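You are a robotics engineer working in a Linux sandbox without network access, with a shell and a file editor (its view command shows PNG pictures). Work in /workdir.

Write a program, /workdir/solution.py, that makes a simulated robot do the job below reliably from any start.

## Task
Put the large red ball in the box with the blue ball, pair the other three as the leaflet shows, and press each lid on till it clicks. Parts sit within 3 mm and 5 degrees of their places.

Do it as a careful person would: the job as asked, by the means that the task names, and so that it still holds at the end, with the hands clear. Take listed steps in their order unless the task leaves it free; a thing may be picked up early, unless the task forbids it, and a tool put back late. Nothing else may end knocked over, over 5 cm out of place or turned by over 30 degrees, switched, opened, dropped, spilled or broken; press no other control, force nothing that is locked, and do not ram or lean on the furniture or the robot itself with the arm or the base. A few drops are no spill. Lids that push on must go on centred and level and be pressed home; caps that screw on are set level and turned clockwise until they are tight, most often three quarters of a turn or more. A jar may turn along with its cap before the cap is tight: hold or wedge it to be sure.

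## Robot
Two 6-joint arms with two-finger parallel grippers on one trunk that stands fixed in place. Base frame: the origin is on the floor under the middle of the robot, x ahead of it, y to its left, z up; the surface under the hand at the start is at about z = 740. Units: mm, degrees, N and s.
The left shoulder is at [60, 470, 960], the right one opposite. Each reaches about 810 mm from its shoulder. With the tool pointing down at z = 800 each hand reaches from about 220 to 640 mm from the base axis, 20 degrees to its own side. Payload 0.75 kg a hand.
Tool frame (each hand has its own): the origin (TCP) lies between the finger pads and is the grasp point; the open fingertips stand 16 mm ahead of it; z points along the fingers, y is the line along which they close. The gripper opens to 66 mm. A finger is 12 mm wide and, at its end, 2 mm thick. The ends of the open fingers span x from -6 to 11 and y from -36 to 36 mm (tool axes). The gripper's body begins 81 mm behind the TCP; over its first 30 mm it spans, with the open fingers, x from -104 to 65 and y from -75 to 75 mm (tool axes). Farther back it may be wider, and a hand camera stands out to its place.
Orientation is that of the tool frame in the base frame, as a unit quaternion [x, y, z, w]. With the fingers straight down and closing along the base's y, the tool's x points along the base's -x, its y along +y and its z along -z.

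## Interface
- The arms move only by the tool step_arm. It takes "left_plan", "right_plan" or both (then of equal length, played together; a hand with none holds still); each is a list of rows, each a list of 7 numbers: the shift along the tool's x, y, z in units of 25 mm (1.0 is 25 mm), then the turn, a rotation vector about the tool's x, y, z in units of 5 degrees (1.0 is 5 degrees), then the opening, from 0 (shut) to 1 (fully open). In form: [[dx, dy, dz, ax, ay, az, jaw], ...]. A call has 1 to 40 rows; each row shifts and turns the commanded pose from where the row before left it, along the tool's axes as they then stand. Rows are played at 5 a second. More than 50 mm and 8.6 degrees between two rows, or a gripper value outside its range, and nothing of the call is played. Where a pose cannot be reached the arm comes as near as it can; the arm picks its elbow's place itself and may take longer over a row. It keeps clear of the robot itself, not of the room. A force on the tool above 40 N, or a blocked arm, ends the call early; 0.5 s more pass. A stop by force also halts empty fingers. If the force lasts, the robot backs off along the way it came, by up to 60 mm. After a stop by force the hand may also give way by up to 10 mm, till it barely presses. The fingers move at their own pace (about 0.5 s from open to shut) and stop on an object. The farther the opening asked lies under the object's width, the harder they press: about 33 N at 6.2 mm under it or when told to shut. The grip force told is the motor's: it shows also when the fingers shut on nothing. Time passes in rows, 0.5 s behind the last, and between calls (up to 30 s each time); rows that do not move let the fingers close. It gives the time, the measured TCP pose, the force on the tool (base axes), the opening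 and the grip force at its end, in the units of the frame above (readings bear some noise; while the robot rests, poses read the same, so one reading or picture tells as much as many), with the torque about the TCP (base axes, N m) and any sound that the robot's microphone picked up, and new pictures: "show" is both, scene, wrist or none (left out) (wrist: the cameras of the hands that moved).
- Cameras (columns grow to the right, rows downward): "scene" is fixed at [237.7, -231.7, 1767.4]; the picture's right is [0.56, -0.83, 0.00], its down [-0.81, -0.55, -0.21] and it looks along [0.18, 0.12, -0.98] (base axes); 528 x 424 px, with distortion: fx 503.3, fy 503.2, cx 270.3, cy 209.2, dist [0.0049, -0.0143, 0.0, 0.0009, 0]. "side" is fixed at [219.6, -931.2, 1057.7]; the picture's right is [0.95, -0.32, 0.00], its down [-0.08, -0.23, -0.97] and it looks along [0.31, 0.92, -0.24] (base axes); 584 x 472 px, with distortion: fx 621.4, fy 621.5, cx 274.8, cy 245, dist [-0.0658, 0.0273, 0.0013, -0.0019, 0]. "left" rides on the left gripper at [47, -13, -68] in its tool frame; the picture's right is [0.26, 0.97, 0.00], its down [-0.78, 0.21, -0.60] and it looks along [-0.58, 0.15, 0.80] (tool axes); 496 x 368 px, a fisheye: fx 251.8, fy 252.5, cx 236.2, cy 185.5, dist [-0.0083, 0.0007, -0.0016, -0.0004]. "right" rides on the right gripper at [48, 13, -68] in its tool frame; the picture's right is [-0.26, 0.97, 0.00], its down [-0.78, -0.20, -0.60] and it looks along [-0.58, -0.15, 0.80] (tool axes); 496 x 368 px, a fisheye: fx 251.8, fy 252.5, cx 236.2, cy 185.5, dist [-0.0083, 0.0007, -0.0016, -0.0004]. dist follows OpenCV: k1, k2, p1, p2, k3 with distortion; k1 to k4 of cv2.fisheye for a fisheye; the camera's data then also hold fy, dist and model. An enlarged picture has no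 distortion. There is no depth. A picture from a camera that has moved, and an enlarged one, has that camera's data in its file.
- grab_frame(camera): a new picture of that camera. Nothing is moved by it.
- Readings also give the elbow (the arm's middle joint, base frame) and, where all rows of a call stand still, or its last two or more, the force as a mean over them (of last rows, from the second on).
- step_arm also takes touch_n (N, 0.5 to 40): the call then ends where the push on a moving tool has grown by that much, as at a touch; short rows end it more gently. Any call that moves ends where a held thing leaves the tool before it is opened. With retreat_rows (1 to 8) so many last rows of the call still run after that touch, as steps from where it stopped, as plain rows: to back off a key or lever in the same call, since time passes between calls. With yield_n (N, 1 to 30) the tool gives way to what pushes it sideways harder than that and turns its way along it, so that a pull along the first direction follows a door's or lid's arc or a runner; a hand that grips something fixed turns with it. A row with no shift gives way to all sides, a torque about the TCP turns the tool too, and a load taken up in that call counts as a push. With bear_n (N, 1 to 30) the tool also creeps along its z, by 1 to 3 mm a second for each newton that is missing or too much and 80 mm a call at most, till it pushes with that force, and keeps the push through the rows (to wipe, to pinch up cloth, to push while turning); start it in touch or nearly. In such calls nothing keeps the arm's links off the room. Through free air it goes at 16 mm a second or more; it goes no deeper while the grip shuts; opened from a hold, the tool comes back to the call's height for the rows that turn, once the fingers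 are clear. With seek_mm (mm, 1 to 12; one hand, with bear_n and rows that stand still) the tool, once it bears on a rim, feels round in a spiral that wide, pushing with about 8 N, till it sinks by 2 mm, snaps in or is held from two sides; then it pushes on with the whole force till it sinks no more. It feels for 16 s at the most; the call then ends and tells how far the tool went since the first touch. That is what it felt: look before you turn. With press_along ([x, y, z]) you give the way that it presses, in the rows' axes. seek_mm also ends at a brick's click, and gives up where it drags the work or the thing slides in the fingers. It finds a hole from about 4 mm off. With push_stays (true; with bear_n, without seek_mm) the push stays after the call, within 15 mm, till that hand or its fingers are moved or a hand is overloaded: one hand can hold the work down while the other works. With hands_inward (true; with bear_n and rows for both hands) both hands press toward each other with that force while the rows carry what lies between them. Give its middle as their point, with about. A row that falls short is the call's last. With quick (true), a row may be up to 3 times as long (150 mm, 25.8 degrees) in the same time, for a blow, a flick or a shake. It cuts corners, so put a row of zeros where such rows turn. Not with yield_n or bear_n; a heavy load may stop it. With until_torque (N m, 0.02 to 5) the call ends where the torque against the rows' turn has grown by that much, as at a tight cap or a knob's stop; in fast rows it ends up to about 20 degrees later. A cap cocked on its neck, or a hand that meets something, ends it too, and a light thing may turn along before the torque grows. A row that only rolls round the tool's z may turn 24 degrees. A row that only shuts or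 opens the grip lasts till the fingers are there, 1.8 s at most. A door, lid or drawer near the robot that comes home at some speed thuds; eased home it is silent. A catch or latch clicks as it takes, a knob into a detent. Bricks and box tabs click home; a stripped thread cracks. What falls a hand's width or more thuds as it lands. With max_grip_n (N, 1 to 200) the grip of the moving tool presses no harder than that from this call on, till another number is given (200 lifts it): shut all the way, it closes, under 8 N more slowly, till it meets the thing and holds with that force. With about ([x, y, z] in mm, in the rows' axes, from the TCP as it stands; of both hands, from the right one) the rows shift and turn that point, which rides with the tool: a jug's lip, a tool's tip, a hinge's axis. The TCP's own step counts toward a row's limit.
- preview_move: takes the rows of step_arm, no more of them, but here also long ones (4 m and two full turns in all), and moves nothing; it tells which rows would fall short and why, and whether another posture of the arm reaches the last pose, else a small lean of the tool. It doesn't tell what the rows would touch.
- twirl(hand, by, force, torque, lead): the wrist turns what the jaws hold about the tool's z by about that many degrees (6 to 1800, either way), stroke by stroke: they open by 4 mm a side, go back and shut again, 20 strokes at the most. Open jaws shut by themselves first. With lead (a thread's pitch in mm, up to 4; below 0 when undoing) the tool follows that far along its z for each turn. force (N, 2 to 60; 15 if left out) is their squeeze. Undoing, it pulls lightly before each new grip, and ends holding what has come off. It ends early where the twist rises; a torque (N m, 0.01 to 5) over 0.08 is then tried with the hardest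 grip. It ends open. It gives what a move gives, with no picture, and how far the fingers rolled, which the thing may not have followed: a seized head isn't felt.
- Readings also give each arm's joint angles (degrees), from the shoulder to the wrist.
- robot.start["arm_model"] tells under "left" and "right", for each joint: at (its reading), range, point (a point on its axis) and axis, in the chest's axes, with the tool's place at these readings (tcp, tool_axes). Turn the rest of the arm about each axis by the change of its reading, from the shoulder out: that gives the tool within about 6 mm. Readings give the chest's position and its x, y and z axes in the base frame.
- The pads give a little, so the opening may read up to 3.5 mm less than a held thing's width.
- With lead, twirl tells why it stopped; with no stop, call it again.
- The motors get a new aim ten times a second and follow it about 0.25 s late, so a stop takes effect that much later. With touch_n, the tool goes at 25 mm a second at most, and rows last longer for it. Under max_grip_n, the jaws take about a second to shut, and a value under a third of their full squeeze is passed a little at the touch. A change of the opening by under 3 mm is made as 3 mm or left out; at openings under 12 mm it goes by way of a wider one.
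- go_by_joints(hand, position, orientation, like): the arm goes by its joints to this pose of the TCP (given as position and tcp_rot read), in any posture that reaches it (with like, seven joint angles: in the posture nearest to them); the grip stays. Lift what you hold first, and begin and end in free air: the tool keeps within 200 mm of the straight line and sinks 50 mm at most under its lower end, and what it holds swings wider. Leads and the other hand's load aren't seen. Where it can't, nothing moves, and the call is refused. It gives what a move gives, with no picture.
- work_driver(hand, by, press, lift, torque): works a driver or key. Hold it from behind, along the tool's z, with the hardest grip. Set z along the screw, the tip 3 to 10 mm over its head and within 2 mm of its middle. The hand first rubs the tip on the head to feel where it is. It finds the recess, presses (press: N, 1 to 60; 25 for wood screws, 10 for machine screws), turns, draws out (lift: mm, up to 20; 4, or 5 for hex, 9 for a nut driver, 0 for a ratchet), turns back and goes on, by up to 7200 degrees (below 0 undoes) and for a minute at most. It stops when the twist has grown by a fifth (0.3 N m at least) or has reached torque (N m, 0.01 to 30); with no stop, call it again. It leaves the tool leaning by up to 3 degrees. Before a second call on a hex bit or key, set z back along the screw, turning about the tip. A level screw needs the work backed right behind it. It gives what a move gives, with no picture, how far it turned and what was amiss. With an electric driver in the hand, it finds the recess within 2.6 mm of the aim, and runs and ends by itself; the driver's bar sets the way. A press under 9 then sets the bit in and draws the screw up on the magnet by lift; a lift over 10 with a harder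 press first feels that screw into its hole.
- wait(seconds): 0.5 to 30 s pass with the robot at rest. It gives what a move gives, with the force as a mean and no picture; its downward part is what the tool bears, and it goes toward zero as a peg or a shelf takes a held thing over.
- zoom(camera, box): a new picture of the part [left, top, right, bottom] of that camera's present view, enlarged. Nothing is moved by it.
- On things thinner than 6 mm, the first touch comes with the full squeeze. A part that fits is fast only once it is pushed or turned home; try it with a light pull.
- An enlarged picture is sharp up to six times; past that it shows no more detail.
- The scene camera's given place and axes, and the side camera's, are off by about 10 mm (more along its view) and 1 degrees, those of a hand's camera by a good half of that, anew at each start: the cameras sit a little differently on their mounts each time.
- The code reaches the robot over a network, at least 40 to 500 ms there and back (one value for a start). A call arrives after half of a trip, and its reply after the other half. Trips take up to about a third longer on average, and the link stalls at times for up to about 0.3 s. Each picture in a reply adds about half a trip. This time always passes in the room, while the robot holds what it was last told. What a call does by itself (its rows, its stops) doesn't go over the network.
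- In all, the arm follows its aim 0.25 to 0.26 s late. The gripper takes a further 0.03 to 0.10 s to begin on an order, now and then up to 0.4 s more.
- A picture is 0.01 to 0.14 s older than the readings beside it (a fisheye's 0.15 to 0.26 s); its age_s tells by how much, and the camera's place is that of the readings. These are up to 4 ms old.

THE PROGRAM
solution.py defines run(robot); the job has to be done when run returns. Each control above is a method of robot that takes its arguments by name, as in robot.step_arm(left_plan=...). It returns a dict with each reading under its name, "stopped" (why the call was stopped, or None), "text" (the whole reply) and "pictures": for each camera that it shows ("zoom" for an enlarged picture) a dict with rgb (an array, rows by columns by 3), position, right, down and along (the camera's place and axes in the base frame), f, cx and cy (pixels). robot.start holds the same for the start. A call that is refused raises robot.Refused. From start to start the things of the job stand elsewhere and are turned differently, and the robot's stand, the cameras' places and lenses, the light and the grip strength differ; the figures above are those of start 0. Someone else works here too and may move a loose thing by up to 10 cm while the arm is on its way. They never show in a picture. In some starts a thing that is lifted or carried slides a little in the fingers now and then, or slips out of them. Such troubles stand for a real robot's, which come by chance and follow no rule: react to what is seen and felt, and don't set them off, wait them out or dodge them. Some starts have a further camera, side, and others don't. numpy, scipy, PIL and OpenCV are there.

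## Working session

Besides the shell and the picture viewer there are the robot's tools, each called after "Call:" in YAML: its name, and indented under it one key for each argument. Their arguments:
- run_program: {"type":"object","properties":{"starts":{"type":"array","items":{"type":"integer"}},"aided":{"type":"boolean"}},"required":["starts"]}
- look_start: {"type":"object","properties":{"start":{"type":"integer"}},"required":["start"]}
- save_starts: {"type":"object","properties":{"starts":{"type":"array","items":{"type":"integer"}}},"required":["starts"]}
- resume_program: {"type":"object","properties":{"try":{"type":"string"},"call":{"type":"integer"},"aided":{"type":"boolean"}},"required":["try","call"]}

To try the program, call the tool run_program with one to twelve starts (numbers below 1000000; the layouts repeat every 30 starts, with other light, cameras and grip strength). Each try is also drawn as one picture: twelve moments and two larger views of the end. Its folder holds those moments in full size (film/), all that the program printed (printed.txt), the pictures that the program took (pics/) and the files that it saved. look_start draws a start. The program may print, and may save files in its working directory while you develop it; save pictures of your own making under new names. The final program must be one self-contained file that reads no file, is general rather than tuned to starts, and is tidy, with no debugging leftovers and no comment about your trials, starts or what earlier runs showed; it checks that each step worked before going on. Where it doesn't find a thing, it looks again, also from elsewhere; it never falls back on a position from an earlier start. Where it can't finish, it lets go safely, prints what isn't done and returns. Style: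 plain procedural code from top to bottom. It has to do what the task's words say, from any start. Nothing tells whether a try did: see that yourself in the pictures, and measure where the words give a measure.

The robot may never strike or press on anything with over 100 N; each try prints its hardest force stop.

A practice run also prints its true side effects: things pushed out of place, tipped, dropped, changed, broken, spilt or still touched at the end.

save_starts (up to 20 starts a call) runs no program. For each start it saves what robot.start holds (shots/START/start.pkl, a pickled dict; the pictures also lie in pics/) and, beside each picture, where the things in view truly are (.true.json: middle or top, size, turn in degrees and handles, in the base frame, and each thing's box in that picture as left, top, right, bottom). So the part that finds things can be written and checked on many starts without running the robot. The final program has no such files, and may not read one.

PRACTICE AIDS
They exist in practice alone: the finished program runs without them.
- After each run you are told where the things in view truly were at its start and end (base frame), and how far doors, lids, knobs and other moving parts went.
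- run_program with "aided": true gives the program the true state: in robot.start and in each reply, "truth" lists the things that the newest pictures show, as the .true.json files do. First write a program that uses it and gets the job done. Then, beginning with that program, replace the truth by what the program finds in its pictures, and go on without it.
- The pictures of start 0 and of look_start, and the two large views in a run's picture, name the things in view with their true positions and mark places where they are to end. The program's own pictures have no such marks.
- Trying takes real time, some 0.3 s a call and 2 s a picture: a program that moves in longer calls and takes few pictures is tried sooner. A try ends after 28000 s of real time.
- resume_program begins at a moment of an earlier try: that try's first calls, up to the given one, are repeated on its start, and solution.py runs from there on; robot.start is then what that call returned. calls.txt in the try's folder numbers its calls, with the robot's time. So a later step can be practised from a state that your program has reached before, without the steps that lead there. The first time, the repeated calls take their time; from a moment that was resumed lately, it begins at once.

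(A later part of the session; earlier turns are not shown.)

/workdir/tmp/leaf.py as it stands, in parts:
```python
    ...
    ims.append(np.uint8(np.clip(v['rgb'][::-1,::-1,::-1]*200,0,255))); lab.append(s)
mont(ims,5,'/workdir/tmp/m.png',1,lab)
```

Call:
run_program:
  starts: [1020,1021,1022,1023,1024,1025,1026,1027,1028,1029,1030,1031]

```text
start 1020: the program ran to its end; ended at 677 s after 294 calls; force stops 0; side effects: none; picture: runs/045_start1020/film.png
truly, at the start (base frame, mm): sample box middle [485.0, 30.0, 759.0], turned -90.0 degrees; large ball middle [501.0, 30.0, 763.0], turned -90.0 degrees; sample box middle [485.0, -50.0, 759.0], turned -90.0 degrees; large ball middle [502.0, -50.0, 763.0], turned -90.0 degrees; sample box middle [485.0, -130.0, 759.0], turned -90.0 degrees; large ball middle [502.0, -130.0, 763.0], turned -90.0 degrees; sample box middle [485.0, -210.0, 759.0], turned -90.0 degrees; large ball middle [502.0, -210.0, 763.0], turned -90.0 degrees; large ball middle [326.0, -252.0, 751.0], turned 107.0 degrees; large ball middle [266.0, -34.0, 751.0], turned -162.0 degrees; large ball middle [393.0, -124.0, 751.0], turned -92.0 degrees; large ball middle [416.0, 63.0, 759.0], turned 115.0 degrees; box lid middle [492.0, 176.0, 749.0], turned -94.0 degrees; box lid middle [320.0, -156.0, 749.0], turned -69.0 degrees; box lid middle [413.0, -344.0, 749.0], turned 77.0 degrees; box lid middle [529.0, -318.0, 749.0], turned 5.0 degrees
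truly, at the end (base frame, mm): sample box middle [484.0, 31.0, 759.0], turned -90.0 degrees; large ball middle [501.0, 31.0, 763.0], turned -90.0 degrees; sample box middle [485.0, -50.0, 759.0], turned -90.0 degrees; large ball middle [501.0, -50.0, 763.0], turned -90.0 degrees; sample box middle [485.0, -130.0, 759.0], turned -90.0 degrees; large ball middle [501.0, -130.0, 763.0], turned -90.0 degrees; sample box middle [485.0, -210.0, 759.0], turned -90.0 degrees; large ball middle [502.0, -210.0, 763.0], turned -90.0 degrees; large ball middle [468.0, 31.0, 763.0], turned -45.0 degrees; large ball middle [468.0, -51.0, 763.0], turned -9.0 degrees; large ball middle [468.0, -131.0, 763.0], turned 59.0 degrees; large ball middle [468.0, -210.0, 763.0], turned 48.0 degrees; box lid middle [484.0, 31.0, 772.0], turned -90.0 degrees; box lid middle [485.0, -130.0, 772.0], turned -90.0 degrees; box lid middle [485.0, -210.0, 772.0], turned 90.0 degrees; box lid middle [485.0, -50.0, 772.0], turned -90.0 degrees

start 1021: the program ran to its end; ended at 728 s after 306 calls; force stops 0; side effects: none; picture: runs/045_start1021/film.png
truly, at the start (base frame, mm): sample box middle [485.0, 130.0, 759.0], turned -90.0 degrees; large ball middle [501.0, 130.0, 763.0], turned -90.0 degrees; sample box middle [485.0, 50.0, 759.0], turned -90.0 degrees; large ball middle [501.0, 50.0, 763.0], turned -90.0 degrees; sample box middle [485.0, -30.0, 759.0], turned -90.0 degrees; large ball middle [502.0, -30.0, 763.0], turned -90.0 degrees; sample box middle [485.0, -110.0, 759.0], turned -90.0 degrees; large ball middle [502.0, -110.0, 763.0], turned -90.0 degrees; large ball middle [439.0, 345.0, 751.0], turned -19.0 degrees; large ball middle [496.0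, 291.0, 751.0], turned -35.0 degrees; large ball middle [330.0, 309.0, 751.0], turned 21.0 degrees; large ball middle [317.0, 10.0, 751.0], turned -18.0 degrees; box lid middle [288.0, -23.0, 749.0], turned -169.0 degrees; box lid middle [371.0, -47.0, 749.0], turned -91.0 degrees; box lid middle [308.0, -135.0, 749.0], turned -35.0 degrees; box lid middle [506.0, -260.0, 749.0], turned -127.0 degrees
truly, at the end (base frame, mm): sample box middle [485.0, 130.0, 759.0], turned -90.0 degrees; large ball middle [502.0, 130.0, 763.0], turned -90.0 degrees; sample box middle [485.0, 50.0, 759.0], turned -90.0 degrees; large ball middle [501.0, 50.0, 763.0], turned -90.0 degrees; sample box middle [485.0, -30.0, 759.0], turned -90.0 degrees; large ball middle [501.0, -30.0, 763.0], turned -90.0 degrees; sample box middle [485.0, -109.0, 759.0], turned -90.0 degrees; large ball middle [502.0, -110.0, 763.0], turned -90.0 degrees; large ball middle [469.0, 130.0, 763.0], turned -173.0 degrees; large ball middle [468.0, 50.0, 763.0], turned 172.0 degrees; large ball middle [467.0, -31.0, 763.0], turned 173.0 degrees; large ball middle [468.0, -109.0, 763.0], turned 66.0 degrees; box lid middle [485.0, 130.0, 772.0], turned -90.0 degrees; box lid middle [485.0, 50.0, 772.0], turned -90.0 degrees; box lid middle [485.0, -30.0, 772.0], turned 90.0 degrees; box lid middle [485.0, -109.0, 773.0], turned -90.0 degrees

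start 1022: the program ran to its end; ended at 827 s after 332 calls; force stops 0; side effects: none; picture: runs/045_start1022/film.png
truly, at the start (base frame, mm): sample box middle [485.0, 230.0, 759.0], turned -90.0 degrees; large ball middle [502.0, 230.0, 763.0], turned -90.0 degrees; sample box middle [485.0, 150.0, 759.0], turned -90.0 degrees; large ball middle [502.0, 150.0, 763.0], turned -90.0 degrees; sample box middle [485.0, 70.0, 759.0], turned -90.0 degrees; large ball middle [502.0, 70.0, 763.0], turned -90.0 degrees; sample box middle [485.0, -10.0, 759.0], turned -90.0 degrees; large ball middle [502.0, -10.0, 763.0], turned -90.0 degrees; large ball middle [601.0, 136.0, 751.0], turned 173.0 degrees; large ball middle [456.0, 318.0, 751.0], turned 45.0 degrees; large ball middle [310.0, 66.0, 751.0], turned -170.0 degrees; large ball middle [297.0, -34.0, 751.0], turned -11.0 degrees; box lid middle [508.0, -143.0, 749.0], turned -99.0 degrees; box lid middle [371.0, 15.0, 749.0], turned -9.0 degrees; box lid middle [322.0, -145.0, 749.0], turned -24.0 degrees; box lid middle [421.0, -109.0, 749.0], turned 176.0 degrees
truly, at the end (base frame, mm): sample box middle [485.0, 230.0, 759.0], turned -90.0 degrees; large ball middle [502.0, 230.0, 763.0], turned -90.0 degrees; sample box middle [485.0, 150.0, 759.0], turned -90.0 degrees; large ball middle [502.0, 150.0, 763.0], turned -90.0 degrees; sample box middle [485.0, 70.0, 759.0], turned -90.0 degrees; large ball middle [501.0, 70.0, 763.0], turned -90.0 degrees; sample box middle [485.0, -10.0, 759.0], turned -90.0 degrees; large ball middle [501.0, -10.0, 763.0], turned -90.0 degrees; large ball middle [468.0, 230.0, 763.0], turned -139.0 degrees; large ball middle [469.0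, 151.0, 763.0], turned -102.0 degrees; large ball middle [469.0, 70.0, 763.0], turned 43.0 degrees; large ball middle [468.0, -10.0, 763.0], turned -163.0 degrees; box lid middle [485.0, -10.0, 772.0], turned -90.0 degrees; box lid middle [485.0, 230.0, 772.0], turned -90.0 degrees; box lid middle [485.0, 70.0, 772.0], turned 90.0 degrees; box lid middle [485.0, 150.0, 772.0], turned 90.0 degrees

start 1023: the program ran to its end; ended at 1214 s after 498 calls; force stops 0; side effects: none; picture: runs/045_start1023/film.png
truly, at the start (base frame, mm): sample box middle [485.0, 30.0, 759.0], turned -90.0 degrees; large ball middle [502.0, 30.0, 763.0], turned -90.0 degrees; sample box middle [485.0, -50.0, 759.0], turned -90.0 degrees; large ball middle [502.0, -50.0, 763.0], turned -90.0 degrees; sample box middle [485.0, -130.0, 759.0], turned -90.0 degrees; large ball middle [502.0, -130.0, 763.0], turned -90.0 degrees; sample box middle [485.0, -210.0, 759.0], turned -90.0 degrees; large ball middle [502.0, -210.0, 763.0], turned -90.0 degrees; large ball middle [505.0, -322.0, 751.0], turned 42.0 degrees; large ball middle [328.0, 181.0, 751.0], turned -160.0 degrees; large ball middle [345.0, -153.0, 751.0], turned -54.0 degrees; large ball middle [273.0, -32.0, 751.0], turned -112.0 degrees; box lid middle [357.0, -108.0, 749.0], turned -96.0 degrees; box lid middle [306.0, -214.0, 749.0], turned 121.0 degrees; box lid middle [457.0, -352.0, 749.0], turned -104.0 degrees; box lid middle [584.0, -138.0, 749.0], turned 5.0 degrees
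truly, at the end (base frame, mm): sample box middle [485.0, 30.0, 759.0], turned -90.0 degrees; large ball middle [501.0, 31.0, 763.0], turned -89.0 degrees; sample box middle [485.0, -50.0, 759.0], turned -90.0 degrees; large ball middle [502.0, -50.0, 763.0], turned -90.0 degrees; sample box middle [485.0, -130.0, 759.0], turned -90.0 degrees; large ball middle [502.0, -130.0, 763.0], turned -90.0 degrees; sample box middle [485.0, -210.0, 759.0], turned -90.0 degrees; large ball middle [502.0, -210.0, 763.0], turned -90.0 degrees; large ball middle [469.0, 30.0, 763.0], turned 27.0 degrees; large ball middle [468.0, -49.0, 763.0], turned -7.0 degrees; large ball middle [468.0, -130.0, 763.0], turned 15.0 degrees; large ball middle [469.0, -209.0, 763.0], turned 42.0 degrees; box lid middle [485.0, -130.0, 772.0], turned -90.0 degrees; box lid middle [486.0, -49.0, 773.0], turned -90.0 degrees; box lid middle [485.0, -210.0, 772.0], turned -90.0 degrees; box lid middle [484.0, 30.0, 773.0], turned -90.0 degrees
Trying again: the white ball is not where it was
Trying again: the white ball is not where it was
Trying again: the white ball is not where it was

start 1024: the program ran to its end; ended at 854 s after 358 calls; force stops 0; side effects: none; picture: runs/045_start1024/film.png
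truly, at the start (base frame, mm): sample box middle [535.0, 80.0, 759.0], turned -90.0 degrees; large ball middle [552.0, 80.0, 763.0], turned -90.0 degrees; sample box middle [535.0, 0.0, 759.0], turned -90.0 degrees; large ball middle [552.0, 0.0, 763.0], turned -90.0 degrees; sample box middle [535.0, -80.0, 759.0], turned -90.0 degrees; large ball middle [552.0, -80.0, 763.0], turned -90.0 degrees; sample box middle [535.0, -160.0, 759.0], turned -90.0 degrees; large ball middle [552.0, -160.0, 763.0], turned -90.0 degrees; large ball middle [424.0, 24.0, 757.0], turned -26.0 degrees; large ball middle [452.0, 251.0, 751.0], turned -119.0 degrees; large ball middle [393.0, 143.0, 757.0], turned -180.0 degrees; large ball middle [527.0, 191.0, 751.0], turned -171.0 degrees; box lid middle [411.0, -83.0, 749.0], turned -85.0 degrees; box lid middle [434.0, -236.0, 749.0], turned 130.0 degrees; box lid middle [334.0, -313.0, 749.0], turned 97.0 degrees; box lid middle [594.0, -322.0, 749.0], turned -112.0 degrees
truly, at the end (base frame, mm): sample box middle [535.0, 80.0, 759.0], turned -90.0 degrees; large ball middle [551.0, 80.0, 763.0], turned -90.0 degrees; sample box middle [535.0, 0.0, 759.0], turned -90.0 degrees; large ball middle [552.0, 0.0, 763.0], turned -90.0 degrees; sample box middle [534.0, -81.0, 759.0], turned -90.0 degrees; large ball middle [551.0, -80.0, 763.0], turned -90.0 degrees; sample box middle [535.0, -160.0, 759.0], turned -90.0 degrees; large ball middle [551.0, -160.0, 763.0], turned -90.0 degrees; large ball middle [519.0, 80.0, 763.0], turned 17.0 degrees; large ball middle [519.0, 0.0, 763.0], turned 34.0 degrees; large ball middle [519.0, -79.0, 763.0], turned -108.0 degrees; large ball middle [518.0, -160.0, 763.0], turned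 -20.0 degrees; box lid middle [535.0, 80.0, 772.0], turned 90.0 degrees; box lid middle [535.0, -160.0, 773.0], turned -90.0 degrees; box lid middle [535.0, 0.0, 773.0], turned -90.0 degrees; box lid middle [535.0, -81.0, 772.0], turned -90.0 degrees

start 1025: the program ran to its end; ended at 788 s after 317 calls; force stops 0; side effects: none; picture: runs/045_start1025/film.png
truly, at the start (base frame, mm): sample box middle [485.0, 30.0, 759.0], turned -90.0 degrees; large ball middle [502.0, 30.0, 763.0], turned -90.0 degrees; sample box middle [485.0, -50.0, 759.0], turned -90.0 degrees; large ball middle [502.0, -50.0, 763.0], turned -90.0 degrees; sample box middle [485.0, -130.0, 759.0], turned -90.0 degrees; large ball middle [502.0, -130.0, 763.0], turned -90.0 degrees; sample box middle [485.0, -210.0, 759.0], turned -90.0 degrees; large ball middle [502.0, -210.0, 763.0], turned -90.0 degrees; large ball middle [444.0, -316.0, 751.0], turned 76.0 degrees; large ball middle [396.0, 82.0, 751.0], turned 102.0 degrees; large ball middle [586.0, -35.0, 751.0], turned -177.0 degrees; large ball middle [307.0, -125.0, 751.0], turned -99.0 degrees; box lid middle [467.0, 183.0, 749.0], turned 16.0 degrees; box lid middle [334.0, -230.0, 749.0], turned 138.0 degrees; box lid middle [569.0, -218.0, 749.0], turned 9.0 degrees; box lid middle [542.0, -322.0, 749.0], turned -22.0 degrees
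truly, at the end (base frame, mm): sample box middle [485.0, 30.0, 759.0], turned -90.0 degrees; large ball middle [501.0, 30.0, 763.0], turned -90.0 degrees; sample box middle [485.0, -50.0, 759.0], turned -90.0 degrees; large ball middle [501.0, -51.0, 763.0], turned -90.0 degrees; sample box middle [485.0, -130.0, 759.0], turned -90.0 degrees; large ball middle [502.0, -130.0, 763.0], turned -90.0 degrees; sample box middle [485.0, -210.0, 759.0], turned -90.0 degrees; large ball middle [501.0, -210.0, 763.0], turned -90.0 degrees; large ball middle [468.0, 31.0, 763.0], turned -72.0 degrees; large ball middle [468.0, -50.0, 763.0], turned -110.0 degrees; large ball middle [469.0, -130.0, 763.0], turned -92.0 degrees; large ball middle [468.0, -209.0, 763.0], turned -129.0 degrees; box lid middle [485.0, 30.0, 772.0], turned -90.0 degrees; box lid middle [485.0, -130.0, 772.0], turned -90.0 degrees; box lid middle [485.0, -50.0, 772.0], turned -90.0 degrees; box lid middle [485.0, -210.0, 772.0], turned -90.0 degrees
Trying again: a lid is not where it was

start 1026: the program ran to its end; ended at 767 s after 320 calls; force stops 0; side effects: none; picture: runs/045_start1026/film.png
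truly, at the start (base frame, mm): sample box middle [485.0, 80.0, 759.0], turned -90.0 degrees; large ball middle [502.0, 80.0, 763.0], turned -90.0 degrees; sample box middle [485.0, 0.0, 759.0], turned -90.0 degrees; large ball middle [502.0, 0.0, 763.0], turned -90.0 degrees; sample box middle [485.0, -80.0, 759.0], turned -90.0 degrees; large ball middle [502.0, -80.0, 763.0], turned -90.0 degrees; sample box middle [485.0, -160.0, 759.0], turned -90.0 degrees; large ball middle [502.0, -160.0, 763.0], turned -90.0 degrees; large ball middle [381.0, 99.0, 751.0], turned 151.0 degrees; large ball middle [359.0, 267.0, 751.0], turned 122.0 degrees; large ball middle [276.0, -104.0, 751.0], turned 132.0 degrees; large ball middle [556.0, -176.0, 751.0], turned 163.0 degrees; box lid middle [356.0, -91.0, 749.0], turned -71.0 degrees; box lid middle [340.0, -212.0, 749.0], turned -61.0 degrees; box lid middle [305.0, -314.0, 749.0], turned -65.0 degrees; box lid middle [546.0, -288.0, 749.0], turned 174.0 degrees
truly, at the end (base frame, mm): sample box middle [485.0, 80.0, 759.0], turned -90.0 degrees; large ball middle [502.0, 80.0, 763.0], turned -90.0 degrees; sample box middle [485.0, 0.0, 759.0], turned -90.0 degrees; large ball middle [501.0, 0.0, 763.0], turned -90.0 degrees; sample box middle [484.0, -80.0, 759.0], turned -90.0 degrees; large ball middle [501.0, -81.0, 763.0], turned -90.0 degrees; sample box middle [485.0, -160.0, 759.0], turned -90.0 degrees; large ball middle [502.0, -160.0, 763.0], turned -90.0 degrees; large ball middle [469.0, 80.0, 763.0], turned -11.0 degrees; large ball middle [468.0, -1.0, 763.0], turned -92.0 degrees; large ball middle [468.0, -80.0, 763.0], turned -21.0 degrees; large ball middle [468.0, -161.0, 763.0], turned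 130.0 degrees; box lid middle [485.0, -160.0, 772.0], turned -90.0 degrees; box lid middle [484.0, -80.0, 772.0], turned 90.0 degrees; box lid middle [485.0, 80.0, 772.0], turned 90.0 degrees; box lid middle [485.0, 0.0, 772.0], turned 90.0 degrees

start 1027: the program ran to its end; ended at 883 s after 371 calls; force stops 0; side effects: none; picture: runs/045_start1027/film.png
truly, at the start (base frame, mm): sample box middle [535.0, 130.0, 759.0], turned -90.0 degrees; large ball middle [551.0, 130.0, 763.0], turned -90.0 degrees; sample box middle [535.0, 50.0, 759.0], turned -90.0 degrees; large ball middle [551.0, 50.0, 763.0], turned -90.0 degrees; sample box middle [535.0, -30.0, 759.0], turned -90.0 degrees; large ball middle [552.0, -30.0, 763.0], turned -90.0 degrees; sample box middle [535.0, -110.0, 759.0], turned -90.0 degrees; large ball middle [552.0, -110.0, 763.0], turned -90.0 degrees; large ball middle [608.0, -58.0, 751.0], turned -149.0 degrees; large ball middle [323.0, 25.0, 751.0], turned 6.0 degrees; large ball middle [377.0, 15.0, 757.0], turned -68.0 degrees; large ball middle [298.0, 129.0, 751.0], turned 116.0 degrees; box lid middle [352.0, -42.0, 749.0], turned -90.0 degrees; box lid middle [409.0, -134.0, 749.0], turned -93.0 degrees; box lid middle [460.0, -232.0, 749.0], turned -15.0 degrees; box lid middle [548.0, -234.0, 749.0], turned 22.0 degrees
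truly, at the end (base frame, mm): sample box middle [535.0, 131.0, 759.0], turned -90.0 degrees; large ball middle [551.0, 131.0, 763.0], turned -90.0 degrees; sample box middle [535.0, 50.0, 759.0], turned -90.0 degrees; large ball middle [551.0, 50.0, 763.0], turned -90.0 degrees; sample box middle [535.0, -30.0, 759.0], turned -90.0 degrees; large ball middle [551.0, -30.0, 763.0], turned -90.0 degrees; sample box middle [535.0, -110.0, 759.0], turned -90.0 degrees; large ball middle [551.0, -110.0, 763.0], turned -90.0 degrees; large ball middle [518.0, 131.0, 763.0], turned 39.0 degrees; large ball middle [518.0, 49.0, 763.0], turned -143.0 degrees; large ball middle [519.0, -31.0, 763.0], turned 79.0 degrees; large ball middle [518.0, -110.0, 763.0], turned -143.0 degrees; box lid middle [535.0, 131.0, 772.0], turned -90.0 degrees; box lid middle [535.0, 50.0, 772.0], turned -90.0 degrees; box lid middle [535.0, -30.0, 772.0], turned -90.0 degrees; box lid middle [535.0, -110.0, 772.0], turned -90.0 degrees
Trying again: a lid is not where it was

start 1028: the program ran to its end; ended at 719 s after 293 calls; force stops 0; side effects: none; picture: runs/045_start1028/film.png
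truly, at the start (base frame, mm): sample box middle [435.0, 130.0, 759.0], turned -90.0 degrees; large ball middle [452.0, 130.0, 763.0], turned -90.0 degrees; sample box middle [435.0, 50.0, 759.0], turned -90.0 degrees; large ball middle [452.0, 50.0, 763.0], turned -90.0 degrees; sample box middle [435.0, -30.0, 759.0], turned -90.0 degrees; large ball middle [452.0, -30.0, 763.0], turned -90.0 degrees; sample box middle [435.0, -110.0, 759.0], turned -90.0 degrees; large ball middle [452.0, -110.0, 763.0], turned -90.0 degrees; large ball middle [396.0, 300.0, 751.0], turned 162.0 degrees; large ball middle [289.0, -70.0, 751.0], turned 141.0 degrees; large ball middle [331.0, 140.0, 757.0], turned 15.0 degrees; large ball middle [311.0, 189.0, 757.0], turned -44.0 degrees; box lid middle [500.0, 255.0, 749.0], turned 101.0 degrees; box lid middle [315.0, -169.0, 749.0], turned -93.0 degrees; box lid middle [300.0, -8.0, 749.0], turned 87.0 degrees; box lid middle [338.0, -245.0, 749.0], turned 98.0 degrees
truly, at the end (base frame, mm): sample box middle [435.0, 130.0, 759.0], turned -90.0 degrees; large ball middle [451.0, 130.0, 763.0], turned -90.0 degrees; sample box middle [435.0, 50.0, 759.0], turned -90.0 degrees; large ball middle [452.0, 50.0, 763.0], turned -90.0 degrees; sample box middle [435.0, -30.0, 759.0], turned -90.0 degrees; large ball middle [451.0, -30.0, 763.0], turned -90.0 degrees; sample box middle [435.0, -110.0, 759.0], turned -90.0 degrees; large ball middle [452.0, -110.0, 763.0], turned -90.0 degrees; large ball middle [419.0, 130.0, 763.0], turned -171.0 degrees; large ball middle [420.0, 50.0, 763.0], turned -129.0 degrees; large ball middle [418.0, -30.0, 763.0], turned 167.0 degrees; large ball middle [418.0, -110.0, 763.0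], turned 99.0 degrees; box lid middle [435.0, 50.0, 773.0], turned -90.0 degrees; box lid middle [434.0, -30.0, 773.0], turned 90.0 degrees; box lid middle [434.0, 131.0, 773.0], turned -90.0 degrees; box lid middle [435.0, -110.0, 772.0], turned 90.0 degrees

start 1029: the program ran to its end; ended at 878 s after 359 calls; force stops 0; side effects: none; picture: runs/045_start1029/film.png
truly, at the start (base frame, mm): sample box middle [485.0, 130.0, 759.0], turned -90.0 degrees; large ball middle [502.0, 130.0, 763.0], turned -90.0 degrees; sample box middle [485.0, 50.0, 759.0], turned -90.0 degrees; large ball middle [502.0, 50.0, 763.0], turned -90.0 degrees; sample box middle [485.0, -30.0, 759.0], turned -90.0 degrees; large ball middle [502.0, -30.0, 763.0], turned -90.0 degrees; sample box middle [485.0, -110.0, 759.0], turned -90.0 degrees; large ball middle [502.0, -110.0, 763.0], turned -90.0 degrees; large ball middle [379.0, -260.0, 751.0], turned -81.0 degrees; large ball middle [350.0, 274.0, 751.0], turned 87.0 degrees; large ball middle [500.0, 223.0, 751.0], turned 98.0 degrees; large ball middle [569.0, 177.0, 751.0], turned 94.0 degrees; box lid middle [316.0, -8.0, 749.0], turned -85.0 degrees; box lid middle [360.0, -165.0, 749.0], turned 92.0 degrees; box lid middle [288.0, -250.0, 749.0], turned -9.0 degrees; box lid middle [572.0, -244.0, 749.0], turned -65.0 degrees
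truly, at the end (base frame, mm): sample box middle [485.0, 130.0, 759.0], turned -90.0 degrees; large ball middle [501.0, 130.0, 763.0], turned -90.0 degrees; sample box middle [485.0, 50.0, 759.0], turned -90.0 degrees; large ball middle [501.0, 51.0, 763.0], turned -90.0 degrees; sample box middle [485.0, -30.0, 759.0], turned -90.0 degrees; large ball middle [501.0, -30.0, 763.0], turned -90.0 degrees; sample box middle [485.0, -110.0, 759.0], turned -90.0 degrees; large ball middle [501.0, -110.0, 763.0], turned -91.0 degrees; large ball middle [468.0, 131.0, 763.0], turned -64.0 degrees; large ball middle [468.0, 50.0, 763.0], turned -122.0 degrees; large ball middle [468.0, -31.0, 763.0], turned -114.0 degrees; large ball middle [468.0, -110.0, 763.0], turned 56.0 degrees; box lid middle [485.0, 130.0, 773.0], turned -90.0 degrees; box lid middle [484.0, -31.0, 773.0], turned -90.0 degrees; box lid middle [485.0, 50.0, 772.0], turned -90.0 degrees; box lid middle [485.0, -110.0, 772.0], turned 90.0 degrees

start 1030: the program ran to its end; ended at 813 s after 328 calls; force stops 0; side effects: none; picture: runs/045_start1030/film.png
truly, at the start (base frame, mm): sample box middle [485.0, 130.0, 759.0], turned -90.0 degrees; large ball middle [502.0, 130.0, 763.0], turned -90.0 degrees; sample box middle [485.0, 50.0, 759.0], turned -90.0 degrees; large ball middle [502.0, 50.0, 763.0], turned -90.0 degrees; sample box middle [485.0, -30.0, 759.0], turned -90.0 degrees; large ball middle [502.0, -30.0, 763.0], turned -90.0 degrees; sample box middle [485.0, -110.0, 759.0], turned -90.0 degrees; large ball middle [502.0, -110.0, 763.0], turned -90.0 degrees; large ball middle [557.0, 251.0, 751.0], turned 137.0 degrees; large ball middle [395.0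, -41.0, 751.0], turned -48.0 degrees; large ball middle [591.0, 163.0, 751.0], turned -113.0 degrees; large ball middle [300.0, 340.0, 751.0], turned 2.0 degrees; box lid middle [608.0, -233.0, 749.0], turned -137.0 degrees; box lid middle [307.0, -15.0, 749.0], turned 71.0 degrees; box lid middle [583.0, -110.0, 749.0], turned 164.0 degrees; box lid middle [310.0, -257.0, 749.0], turned 69.0 degrees
truly, at the end (base frame, mm): sample box middle [485.0, 130.0, 759.0], turned -90.0 degrees; large ball middle [501.0, 130.0, 763.0], turned -90.0 degrees; sample box middle [485.0, 50.0, 759.0], turned -90.0 degrees; large ball middle [502.0, 50.0, 763.0], turned -90.0 degrees; sample box middle [485.0, -30.0, 759.0], turned -90.0 degrees; large ball middle [501.0, -30.0, 763.0], turned -90.0 degrees; sample box middle [485.0, -110.0, 759.0], turned -90.0 degrees; large ball middle [501.0, -110.0, 763.0], turned -90.0 degrees; large ball middle [468.0, 129.0, 763.0], turned -17.0 degrees; large ball middle [468.0, 50.0, 763.0], turned 158.0 degrees; large ball middle [468.0, -30.0, 763.0], turned 65.0 degrees; large ball middle [468.0, -111.0, 763.0], turned -137.0 degrees; box lid middle [485.0, 129.0, 773.0], turned -90.0 degrees; box lid middle [486.0, 49.0, 773.0], turned -90.0 degrees; box lid middle [485.0, -30.0, 772.0], turned 90.0 degrees; box lid middle [485.0, -110.0, 772.0], turned 90.0 degrees

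start 1031: the program ran to its end; ended at 818 s after 318 calls; force stops 0; side effects: none; picture: runs/045_start1031/film.png
truly, at the start (base frame, mm): sample box middle [435.0, 80.0, 759.0], turned -90.0 degrees; large ball middle [452.0, 80.0, 763.0], turned -90.0 degrees; sample box middle [435.0, 0.0, 759.0], turned -90.0 degrees; large ball middle [452.0, 0.0, 763.0], turned -90.0 degrees; sample box middle [435.0, -80.0, 759.0], turned -90.0 degrees; large ball middle [452.0, -80.0, 763.0], turned -90.0 degrees; sample box middle [435.0, -160.0, 759.0], turned -90.0 degrees; large ball middle [452.0, -160.0, 763.0], turned -90.0 degrees; large ball middle [526.0, -6.0, 751.0], turned 113.0 degrees; large ball middle [272.0, 277.0, 751.0], turned -134.0 degrees; large ball middle [485.0, 158.0, 751.0], turned 59.0 degrees; large ball middle [436.0, 141.0, 757.0], turned -34.0 degrees; box lid middle [295.0, -63.0, 749.0], turned -105.0 degrees; box lid middle [293.0, -173.0, 749.0], turned -72.0 degrees; box lid middle [301.0, -280.0, 749.0], turned -18.0 degrees; box lid middle [463.0, -288.0, 749.0], turned -2.0 degrees
truly, at the end (base frame, mm): sample box middle [435.0, 80.0, 759.0], turned -90.0 degrees; large ball middle [451.0, 80.0, 763.0], turned -90.0 degrees; sample box middle [435.0, 0.0, 759.0], turned -90.0 degrees; large ball middle [451.0, 0.0, 763.0], turned -90.0 degrees; sample box middle [435.0, -80.0, 759.0], turned -90.0 degrees; large ball middle [451.0, -80.0, 763.0], turned -90.0 degrees; sample box middle [434.0, -161.0, 759.0], turned -90.0 degrees; large ball middle [451.0, -160.0, 763.0], turned -90.0 degrees; large ball middle [418.0, 80.0, 763.0], turned 174.0 degrees; large ball middle [418.0, -1.0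, 763.0], turned -160.0 degrees; large ball middle [418.0, -81.0, 763.0], turned -147.0 degrees; large ball middle [418.0, -160.0, 763.0], turned 43.0 degrees; box lid middle [435.0, 80.0, 772.0], turned -90.0 degrees; box lid middle [435.0, -81.0, 773.0], turned 90.0 degrees; box lid middle [435.0, 0.0, 772.0], turned 90.0 degrees; box lid middle [434.0, -161.0, 772.0], turned 90.0 degrees
```

View /workdir/runs/045_start1023/film.png

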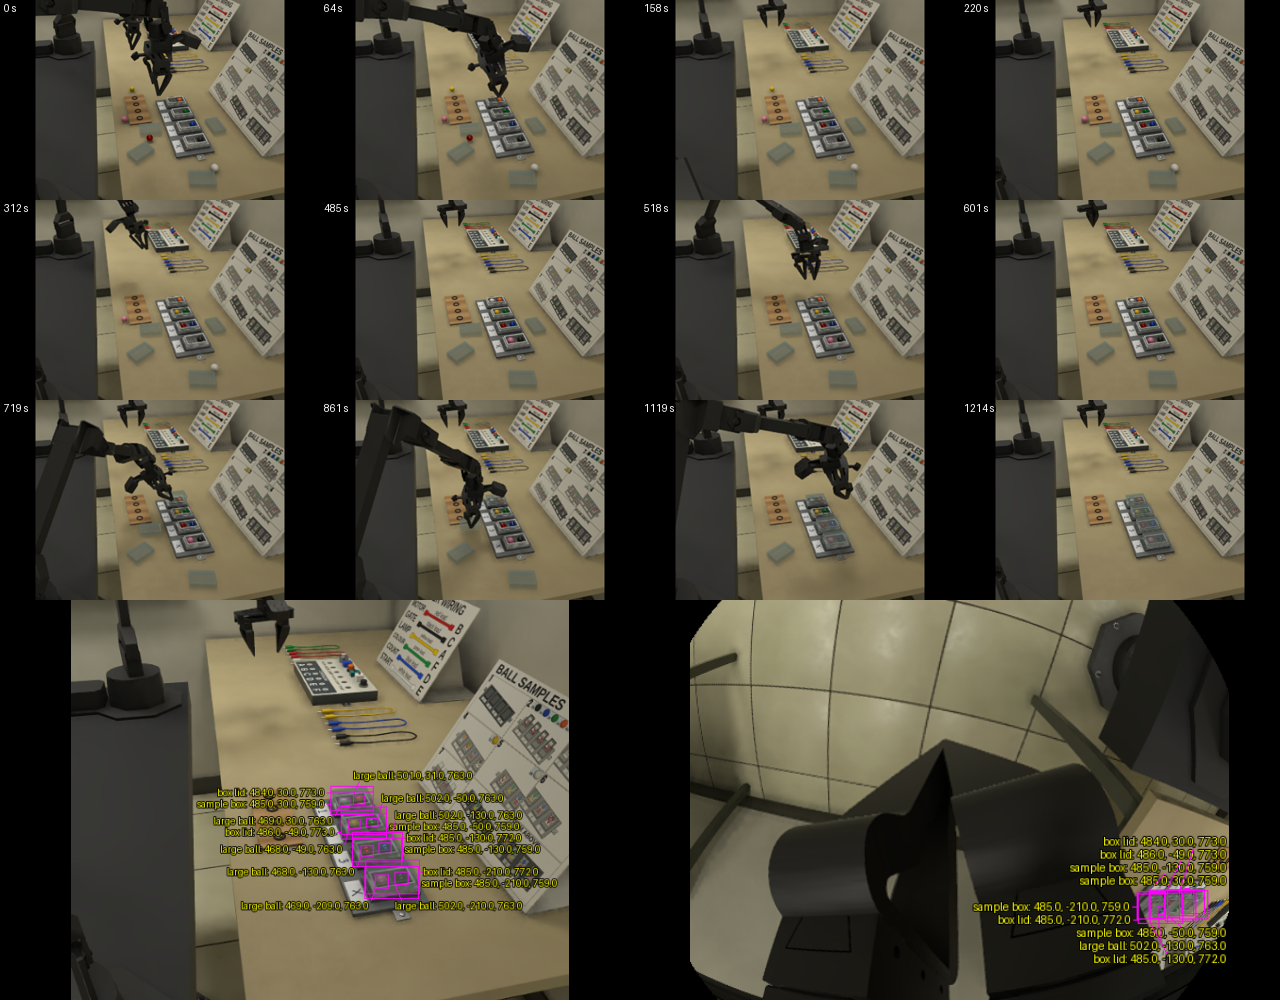

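```bash
cd /workdir; cp solution.py tmp/solution_045.py; ls runs/045_start1023; ls runs/045_start1023/pics | wc -l; ls runs/045_start1023/pics | grep png | tr '\n' ' ' | cut -c1-2500; sed -n 75,100p runs/045_start1023/calls.txt | cut -c1-150
```

```text
calls.txt
film
film.png
pics
printed.txt
solution.py
372
000_left.png 000_right.png 000_scene.png 000_side.png 007_scene.png 008_zoom.png 011_left.png 012_left.png 014_left.png 017_left.png 019_left.png 022_left.png 024_left.png 030_right.png 031_right.png 033_right.png 036_right.png 039_right.png 042_right.png 044_right.png 048_scene.png 049_zoom.png 050_zoom.png 057_right.png 061_right.png 069_right.png 072_right.png 079_scene.png 080_zoom.png 081_zoom.png 082_scene.png 083_zoom.png 084_zoom.png 089_left.png 092_left.png 101_left.png 103_left.png 110_scene.png 111_zoom.png 112_zoom.png 113_scene.png 114_zoom.png 115_zoom.png 116_zoom.png 117_zoom.png 122_right.png 124_scene.png 125_zoom.png 126_zoom.png 130_right.png 134_right.png 136_scene.png 137_zoom.png 138_zoom.png 142_right.png 146_right.png 148_scene.png 149_zoom.png 150_zoom.png 151_zoom.png 152_zoom.png 155_left.png 159_left.png 160_zoom.png 161_zoom.png 162_zoom.png 163_zoom.png 165_left.png 166_zoom.png 167_zoom.png 168_zoom.png 169_zoom.png 171_left.png 172_zoom.png 173_zoom.png 174_zoom.png 180_right.png 181_zoom.png 186_right.png 189_right.png 198_right.png 200_right.png 206_scene.png 207_zoom.png 208_zoom.png 209_zoom.png 210_zoom.png 211_scene.png 212_zoom.png 213_zoom.png 218_right.png 222_right.png 225_right.png 233_right.png 235_right.png 240_scene.png 241_zoom.png 242_scene.png 243_zoom.png 244_scene.png 245_zoom.png 246_scene.png 247_zoom.png 248_zoom.png 249_scene.png 250_zoom.png 251_scene.png 252_zoom.png 253_zoom.png 254_zoom.png 255_zoom.png 256_scene.png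 257_zoom.png 260_left.png 263_left.png 264_zoom.png 269_left.png 280_scene.png 281_zoom.png 285_left.png 295_scene.png 296_zoom.png 297_scene.png 298_zoom.png 299_scene.png 300_zoom.png 301_scene.png 304_left.png 307_left.png 309_left.png 311_left.png 317_right.png 320_right.png 322_right.png 324_right.png 330_right.png 333_right.png 338_right.png 345_right.png 348_right.png 352_right.png 365_scene.png 368_left.png 371_left.png 373_left.png 375_left.png 381_right.png 384_right.png 386_right.png 388_right.png 393_right.png 396_right.png 400_right.png 404_right.png 413_right.png 417_right.png 429_scene.png 432_left.png 435_left.png 437_left.png 439_left.png 444_right.png 447_right.png 449_right.png 451_right.png 456_right.png 459_right.png 462_right.png 466_right.png 472_right.png 476_right.png 487_scene.png 490_left.png 493_left.png 495_left.png 497_left.png 502_right.png 505_right.png 508_right.png 510_right.png 515_right.png 518_right.png 521_right.png 525_right.png 530_right.png 53
75 184.1 s step_arm
76 186.9 s step_arm
77 195.5 s step_arm
78 199.2 s step_arm
79 201.4 s step_arm
80 201.4 s grab_frame
81 204.7 s step_arm
82 204.8 s grab_frame
83 206.9 s step_arm
84 210.4 s step_arm
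85 219.0 s step_arm
86 220.1 s step_arm
87 220.2 s grab_frame
88 221.7 s zoom
89 221.8 s zoom
90 222.0 s grab_frame
91 223.6 s zoom
92 223.7 s zoom
93 223.8 s zoom
94 223.9 s zoom
95 228.8 s step_arm
96 230.8 s step_arm
97 235.4 s step_arm
98 235.4 s grab_frame
99 242.0 s step_arm
100 242.1 s grab_frame
```

```bash
cd /workdir && cat > dev/mont.py <<'EOF'
import sys,cv2,glob,numpy as np
d=sys.argv[1]; cols=int(sys.argv[2]); sc=float(sys.argv[3]); ims=[]
for n in sys.argv[4:]:
    f=glob.glob(f'{d}/pics/{int(n):03d}_*.png')[0]
    im=cv2.resize(cv2.imread(f),None,fx=sc,fy=sc,interpolation=cv2.INTER_AREA); cv2.putText(im,f.split('/')[-1],(5,20),0,.6,(0,255,255),2); ims.append(im)
h=max(i.shape[0] for i in ims); w=max(i.shape[1] for i in ims)
out=np.zeros((h*-(-len(ims)//cols),w*cols,3),np.uint8)
for k,i in enumerate(ims): out[k//cols*h:k//cols*h+i.shape[0],k%cols*w:k%cols*w+i.shape[1]]=i
cv2.imwrite('/workdir/tmp/m.png',out)
EOF
python dev/mont.py runs/045_start1023 5 0.7 113 114 115 116 117 122 126 130 134 181 186 207 252 264 281
```

```text
(no output)
```

View /workdir/tmp/m.png

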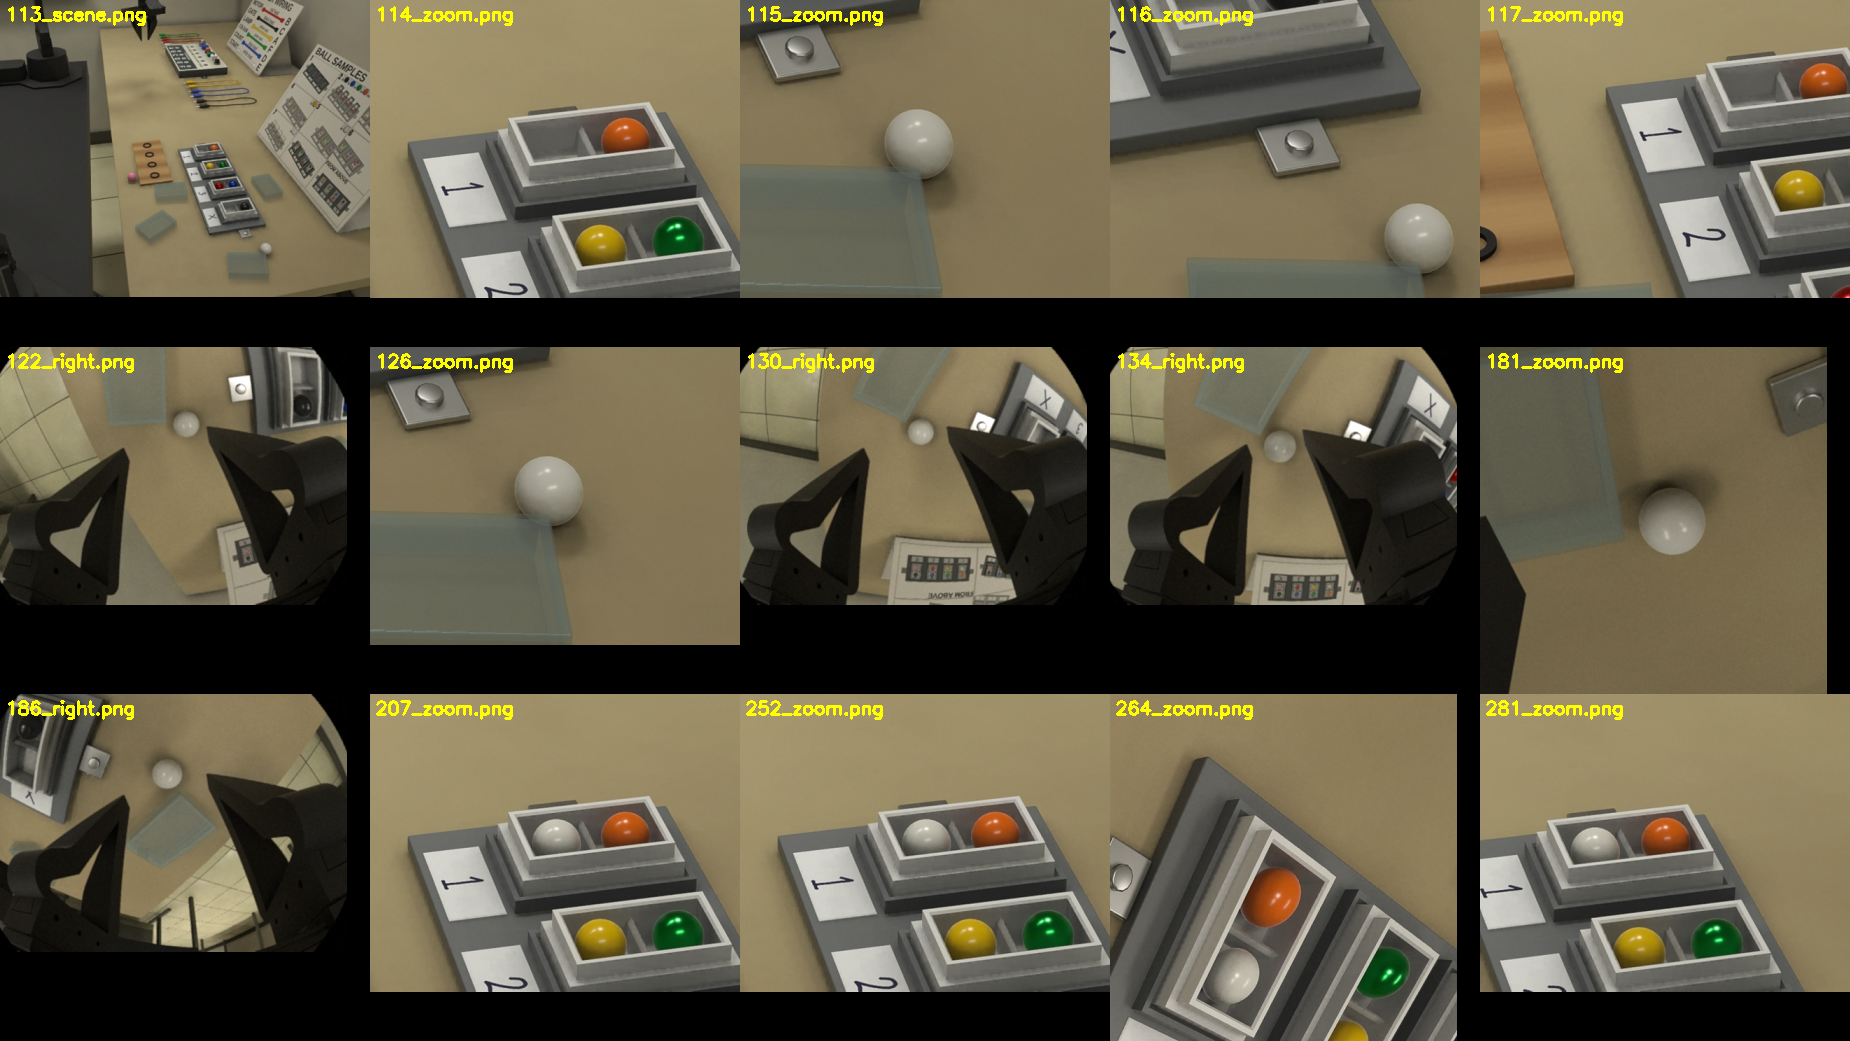

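```bash
cd /workdir && cat runs/045_start1023/pics/030_right.json; cat dev/lib.py; cat dev/ev.py | head -40; cat dev/evs.py | head -30
```

```text
{"position": [364.7, -172.4, 1002.8], "right": [0.2285, 0.9421, 0.2455], "down": [0.6163, -0.3352, 0.7126], "along": [0.7537, -0.0116, -0.6572], "f": 251.8, "cx": 236.2, "cy": 185.5, "fy": 252.5, "dist": [-0.0083, 0.0007, -0.0016, -0.0004], "model": "fisheye", "age_s": 0.201}import glob,pickle,sys,time
for _f in sorted(glob.glob('/workdir/src/p*.py')): exec(compile(open(_f).read(),_f,'exec'))
from mont import mont
np.set_printoptions(suppress=True,linewidth=200,precision=2)
def draw(pic,seen,model,im=None,col=(0,0,255),sc=2):
    if im is None: im=cv2.resize(np.ascontiguousarray(pic['rgb'][:,:,::-1]),None,fx=sc,fy=sc,interpolation=cv2.INTER_CUBIC)
    e=model(inverse(seen)[:3,3]); at,n=edge_view(pic,seen,e)
    for u in at[in_view(pic,at)]: cv2.circle(im,tuple(int(round(x*16)) for x in (u+.5)*sc-.5),14,col,-1,cv2.LINE_AA,4)
    return im
def load(run,st):
    d=f'/workdir/runs/{int(run):03d}_start{st}'
    L,EV=pickle.load(open(d+'/log.pkl','rb'))
    for e in EV: e['dir']=d
    return L,EV
def pic_of(e):
    p=dict(e['pic']); cam=p['camera']; p['rgb']=cv2.imread(e['dir']+'/c%03d.png'%p['call'])[:,:,::-1].copy()
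    p=prepared(p,p['balance']); p['camera']=cam; sh=p['free'].shape
    p['free']=np.unpackbits(e['free'])[:sh[0]*sh[1]].reshape(sh).astype(bool); return p
# ev.py starts... : scene finders on saved starts against the truth
import sys,json,os; sys.path.insert(0,'/workdir/dev')
exec(open('/workdir/dev/lib.py').read())
cv2.setNumThreads(1)
def things(s,cams=('scene',)): return [t for c in cams if os.path.exists(f'/workdir/shots/{s}/pics/000_{c}.true.json') for t in json.load(open(f'/workdir/shots/{s}/pics/000_{c}.true.json'))['things']]
def true_rack(s):
    bx=np.array([t['centre'] for k in (0,30,60,90) for t in things(s%30+k,('scene','side')) if t['name']=='sample box'])
    return pose([bx[:,0].mean(),(bx[:,1].min()+bx[:,1].max())/2,TABLE])
def one(s):
    raw=pickle.load(open(f'/workdir/shots/{s}/start.pkl','rb'))['pictures']['scene']
    p=dict(prepared(raw,colour_balance(raw)),name='scene'); R=true_rack(s); r=find_rack(p)
    if r is None: return dict(s=s,rack=None)
    p['camera']=R@inverse(r)@p['camera']; lf=find_leaflet(p,R); bd=find_board(p); T=things(s)
    B=np.array([t['centre'] for t in T if 'ball' in t['name'] and t['centre'][2]<762]); Ld=np.array([t['centre'] for t in T if 'lid' in t['name']]).reshape(-1,3)
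    v=ball_view(p); ranks=[]
    for c in LOOSE:
        cs=ball_candidates(v,c,R,lf); ok=[i for i,x in enumerate(cs) if len(B) and np.linalg.norm(pixels_of(p,B)-pixels_of(p,x),axis=1).min()<3]
        ranks.append(ok[0] if ok else -1)
    lids=find_lids(p,R,lf,set()); e=[round(np.linalg.norm(Ld[:,:2]-l[:2,3],axis=1).min()) if len(Ld) else 99 for l in lids]
    f=lambda x:None if x is None else np.r_[x[:2,3],heading(x)].round().astype(int).tolist()
    return dict(s=s,rack=gap(r,R).round().astype(int).tolist(),leaf=f(lf),board=f(bd),boxes=[find_boxes(p,R)[c] for c in LOOSE]==[2,1,0,3],balls=ranks,nb=len(B),lids=e,nl=len(Ld))
if __name__=='__main__':
    from multiprocessing import Pool
    S=[int(a) for a in sys.argv[1:]] or sorted(map(int,os.listdir('/workdir/shots')))
    with Pool(2) as P: R=P.map(one,S,1)
    if len(S)<25:
        for r in R: print(*r.values())
    else:
        pickle.dump(R,open('/workdir/tmp/ev.pkl','wb'))
        for r in R:
            same=[x for x in R if x['s']%30==r['s']%30 and x['rack']]
            def odd(k):
                vs=[x[k] for x in same if x[k]]
                return r[k] is None or (np.abs(np.median(vs,0)-r[k])>[9,25,4]).any()
            if r['rack'] is None or max(map(abs,r['rack'][:2]))>38 or odd('leaf') or not r['boxes'] or max(r['lids']+[0])>7: print(*r.values())
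        ok=[r for r in R if r['rack']]
        print(len(R),'balls found',sum(x>=0 for r in ok for x in r['balls']),'first',sum(x==0 for r in ok for x in r['balls']),'of',sum(r['nb'] for r in ok),'lids',sum(x<8 for r in ok for x in r['lids']),'of',sum(r['nl'] for r in ok),'boards',sum(r['board'] is not None for r in ok))
# lid and ball finders on the runs' clear scene pictures, against the truth
import sys; sys.path.insert(0,'/workdir/dev')
exec(open('/workdir/dev/lib.py').read())
cv2.setNumThreads(1)
D=pickle.load(open('/workdir/tmp/scenes.pkl','rb'))
def one(k):
    name,E=D[k]; lf=find_leaflet(pic_of(E[0][0]),E[0][0]['rack']); out=[]; seen=set(); n=0
    for e,tr in E:
        key=len(e['covered'])
        if key in seen: continue
        seen.add(key); p=pic_of(e); R=e['rack']
        bx=np.array([t['centre'] for t in tr if t['name']=='sample box']); T=R@inverse(pose([*bx.mean(0)[:2],TABLE]))
        true=[apply(T,t['centre']) for t in tr if t['name']=='box lid' and t['centre'][2]<752]; n+=len(true)
        every=np.array([apply(T,t['centre']) for t in tr if t['name']=='box lid'])
        lids=find_lids(p,R,lf,e['covered'])
        out+=[('miss',key,*t[:2].round().tolist()) for t in true if all(length(t-l[:3,3])>15 for l in lids)]
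        out+=[('false',key,*l[:3,3].round().tolist()) for l in lids if np.linalg.norm(every-l[:3,3],axis=1).min()>15]
        if key==0:
            B=np.array([apply(T,t['centre']) for t in tr if t['name']=='large ball' and t['centre'][2]<762]); v=ball_view(p)
            for c in LOOSE:
                cs=ball_candidates(v,c,R,lf); ok=[i for i,x in enumerate(cs) if np.linalg.norm((B-x)[:,:2],axis=1).min()<14]
                if not ok or ok[0]: out.append((c,ok))
    return name,n,out,lf is None
if __name__=='__main__':
    from multiprocessing import Pool
    with Pool(2) as P: R=P.map(one,range(len(D)),1)
    for r in R:
        if r[2] or r[3]: print(*r)
    print(sum(r[1] for r in R))
```

```bash
cd /workdir && git status 2>/dev/null | head -3; ls dev dev/__pycache__ tmp/mont* mont* 2>/dev/null; grep -n "mont(" dev/*.py | head
```

```text
dev:
a1.py
a2.py
a3.py
a4.py
a5.py
a6.py
bias.py
build.sh
cache.py
e0.py
e1.py
e2.py
e3.py
e4.py
ev.py
evs.py
exp_base.py
f1.py
fault.py
fault2.py
fault3.py
fin.py
g1.py
g2.py
geo.py
hook.py
j1.py
j2.py
j3.py
j4.py
lib.py
low.py
mkres.py
mont.py
moves.py
plan1.py
plan2.py
res.py
s1.py
s2.py
s3.py
scn.py
show.py
showb.py
sub.py
tr.py
trk.py
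truth.py
dev/a2.py:21:    mont([ims[i] for i in o],2,f'/workdir/tmp/r{s}.png',.8,[lab[i] for i in o])
dev/s1.py:28:mont(ims,4,'/workdir/tmp/b.png',.8)
dev/s2.py:33:mont(ims[:30],6,'/workdir/tmp/a.png',1)
```

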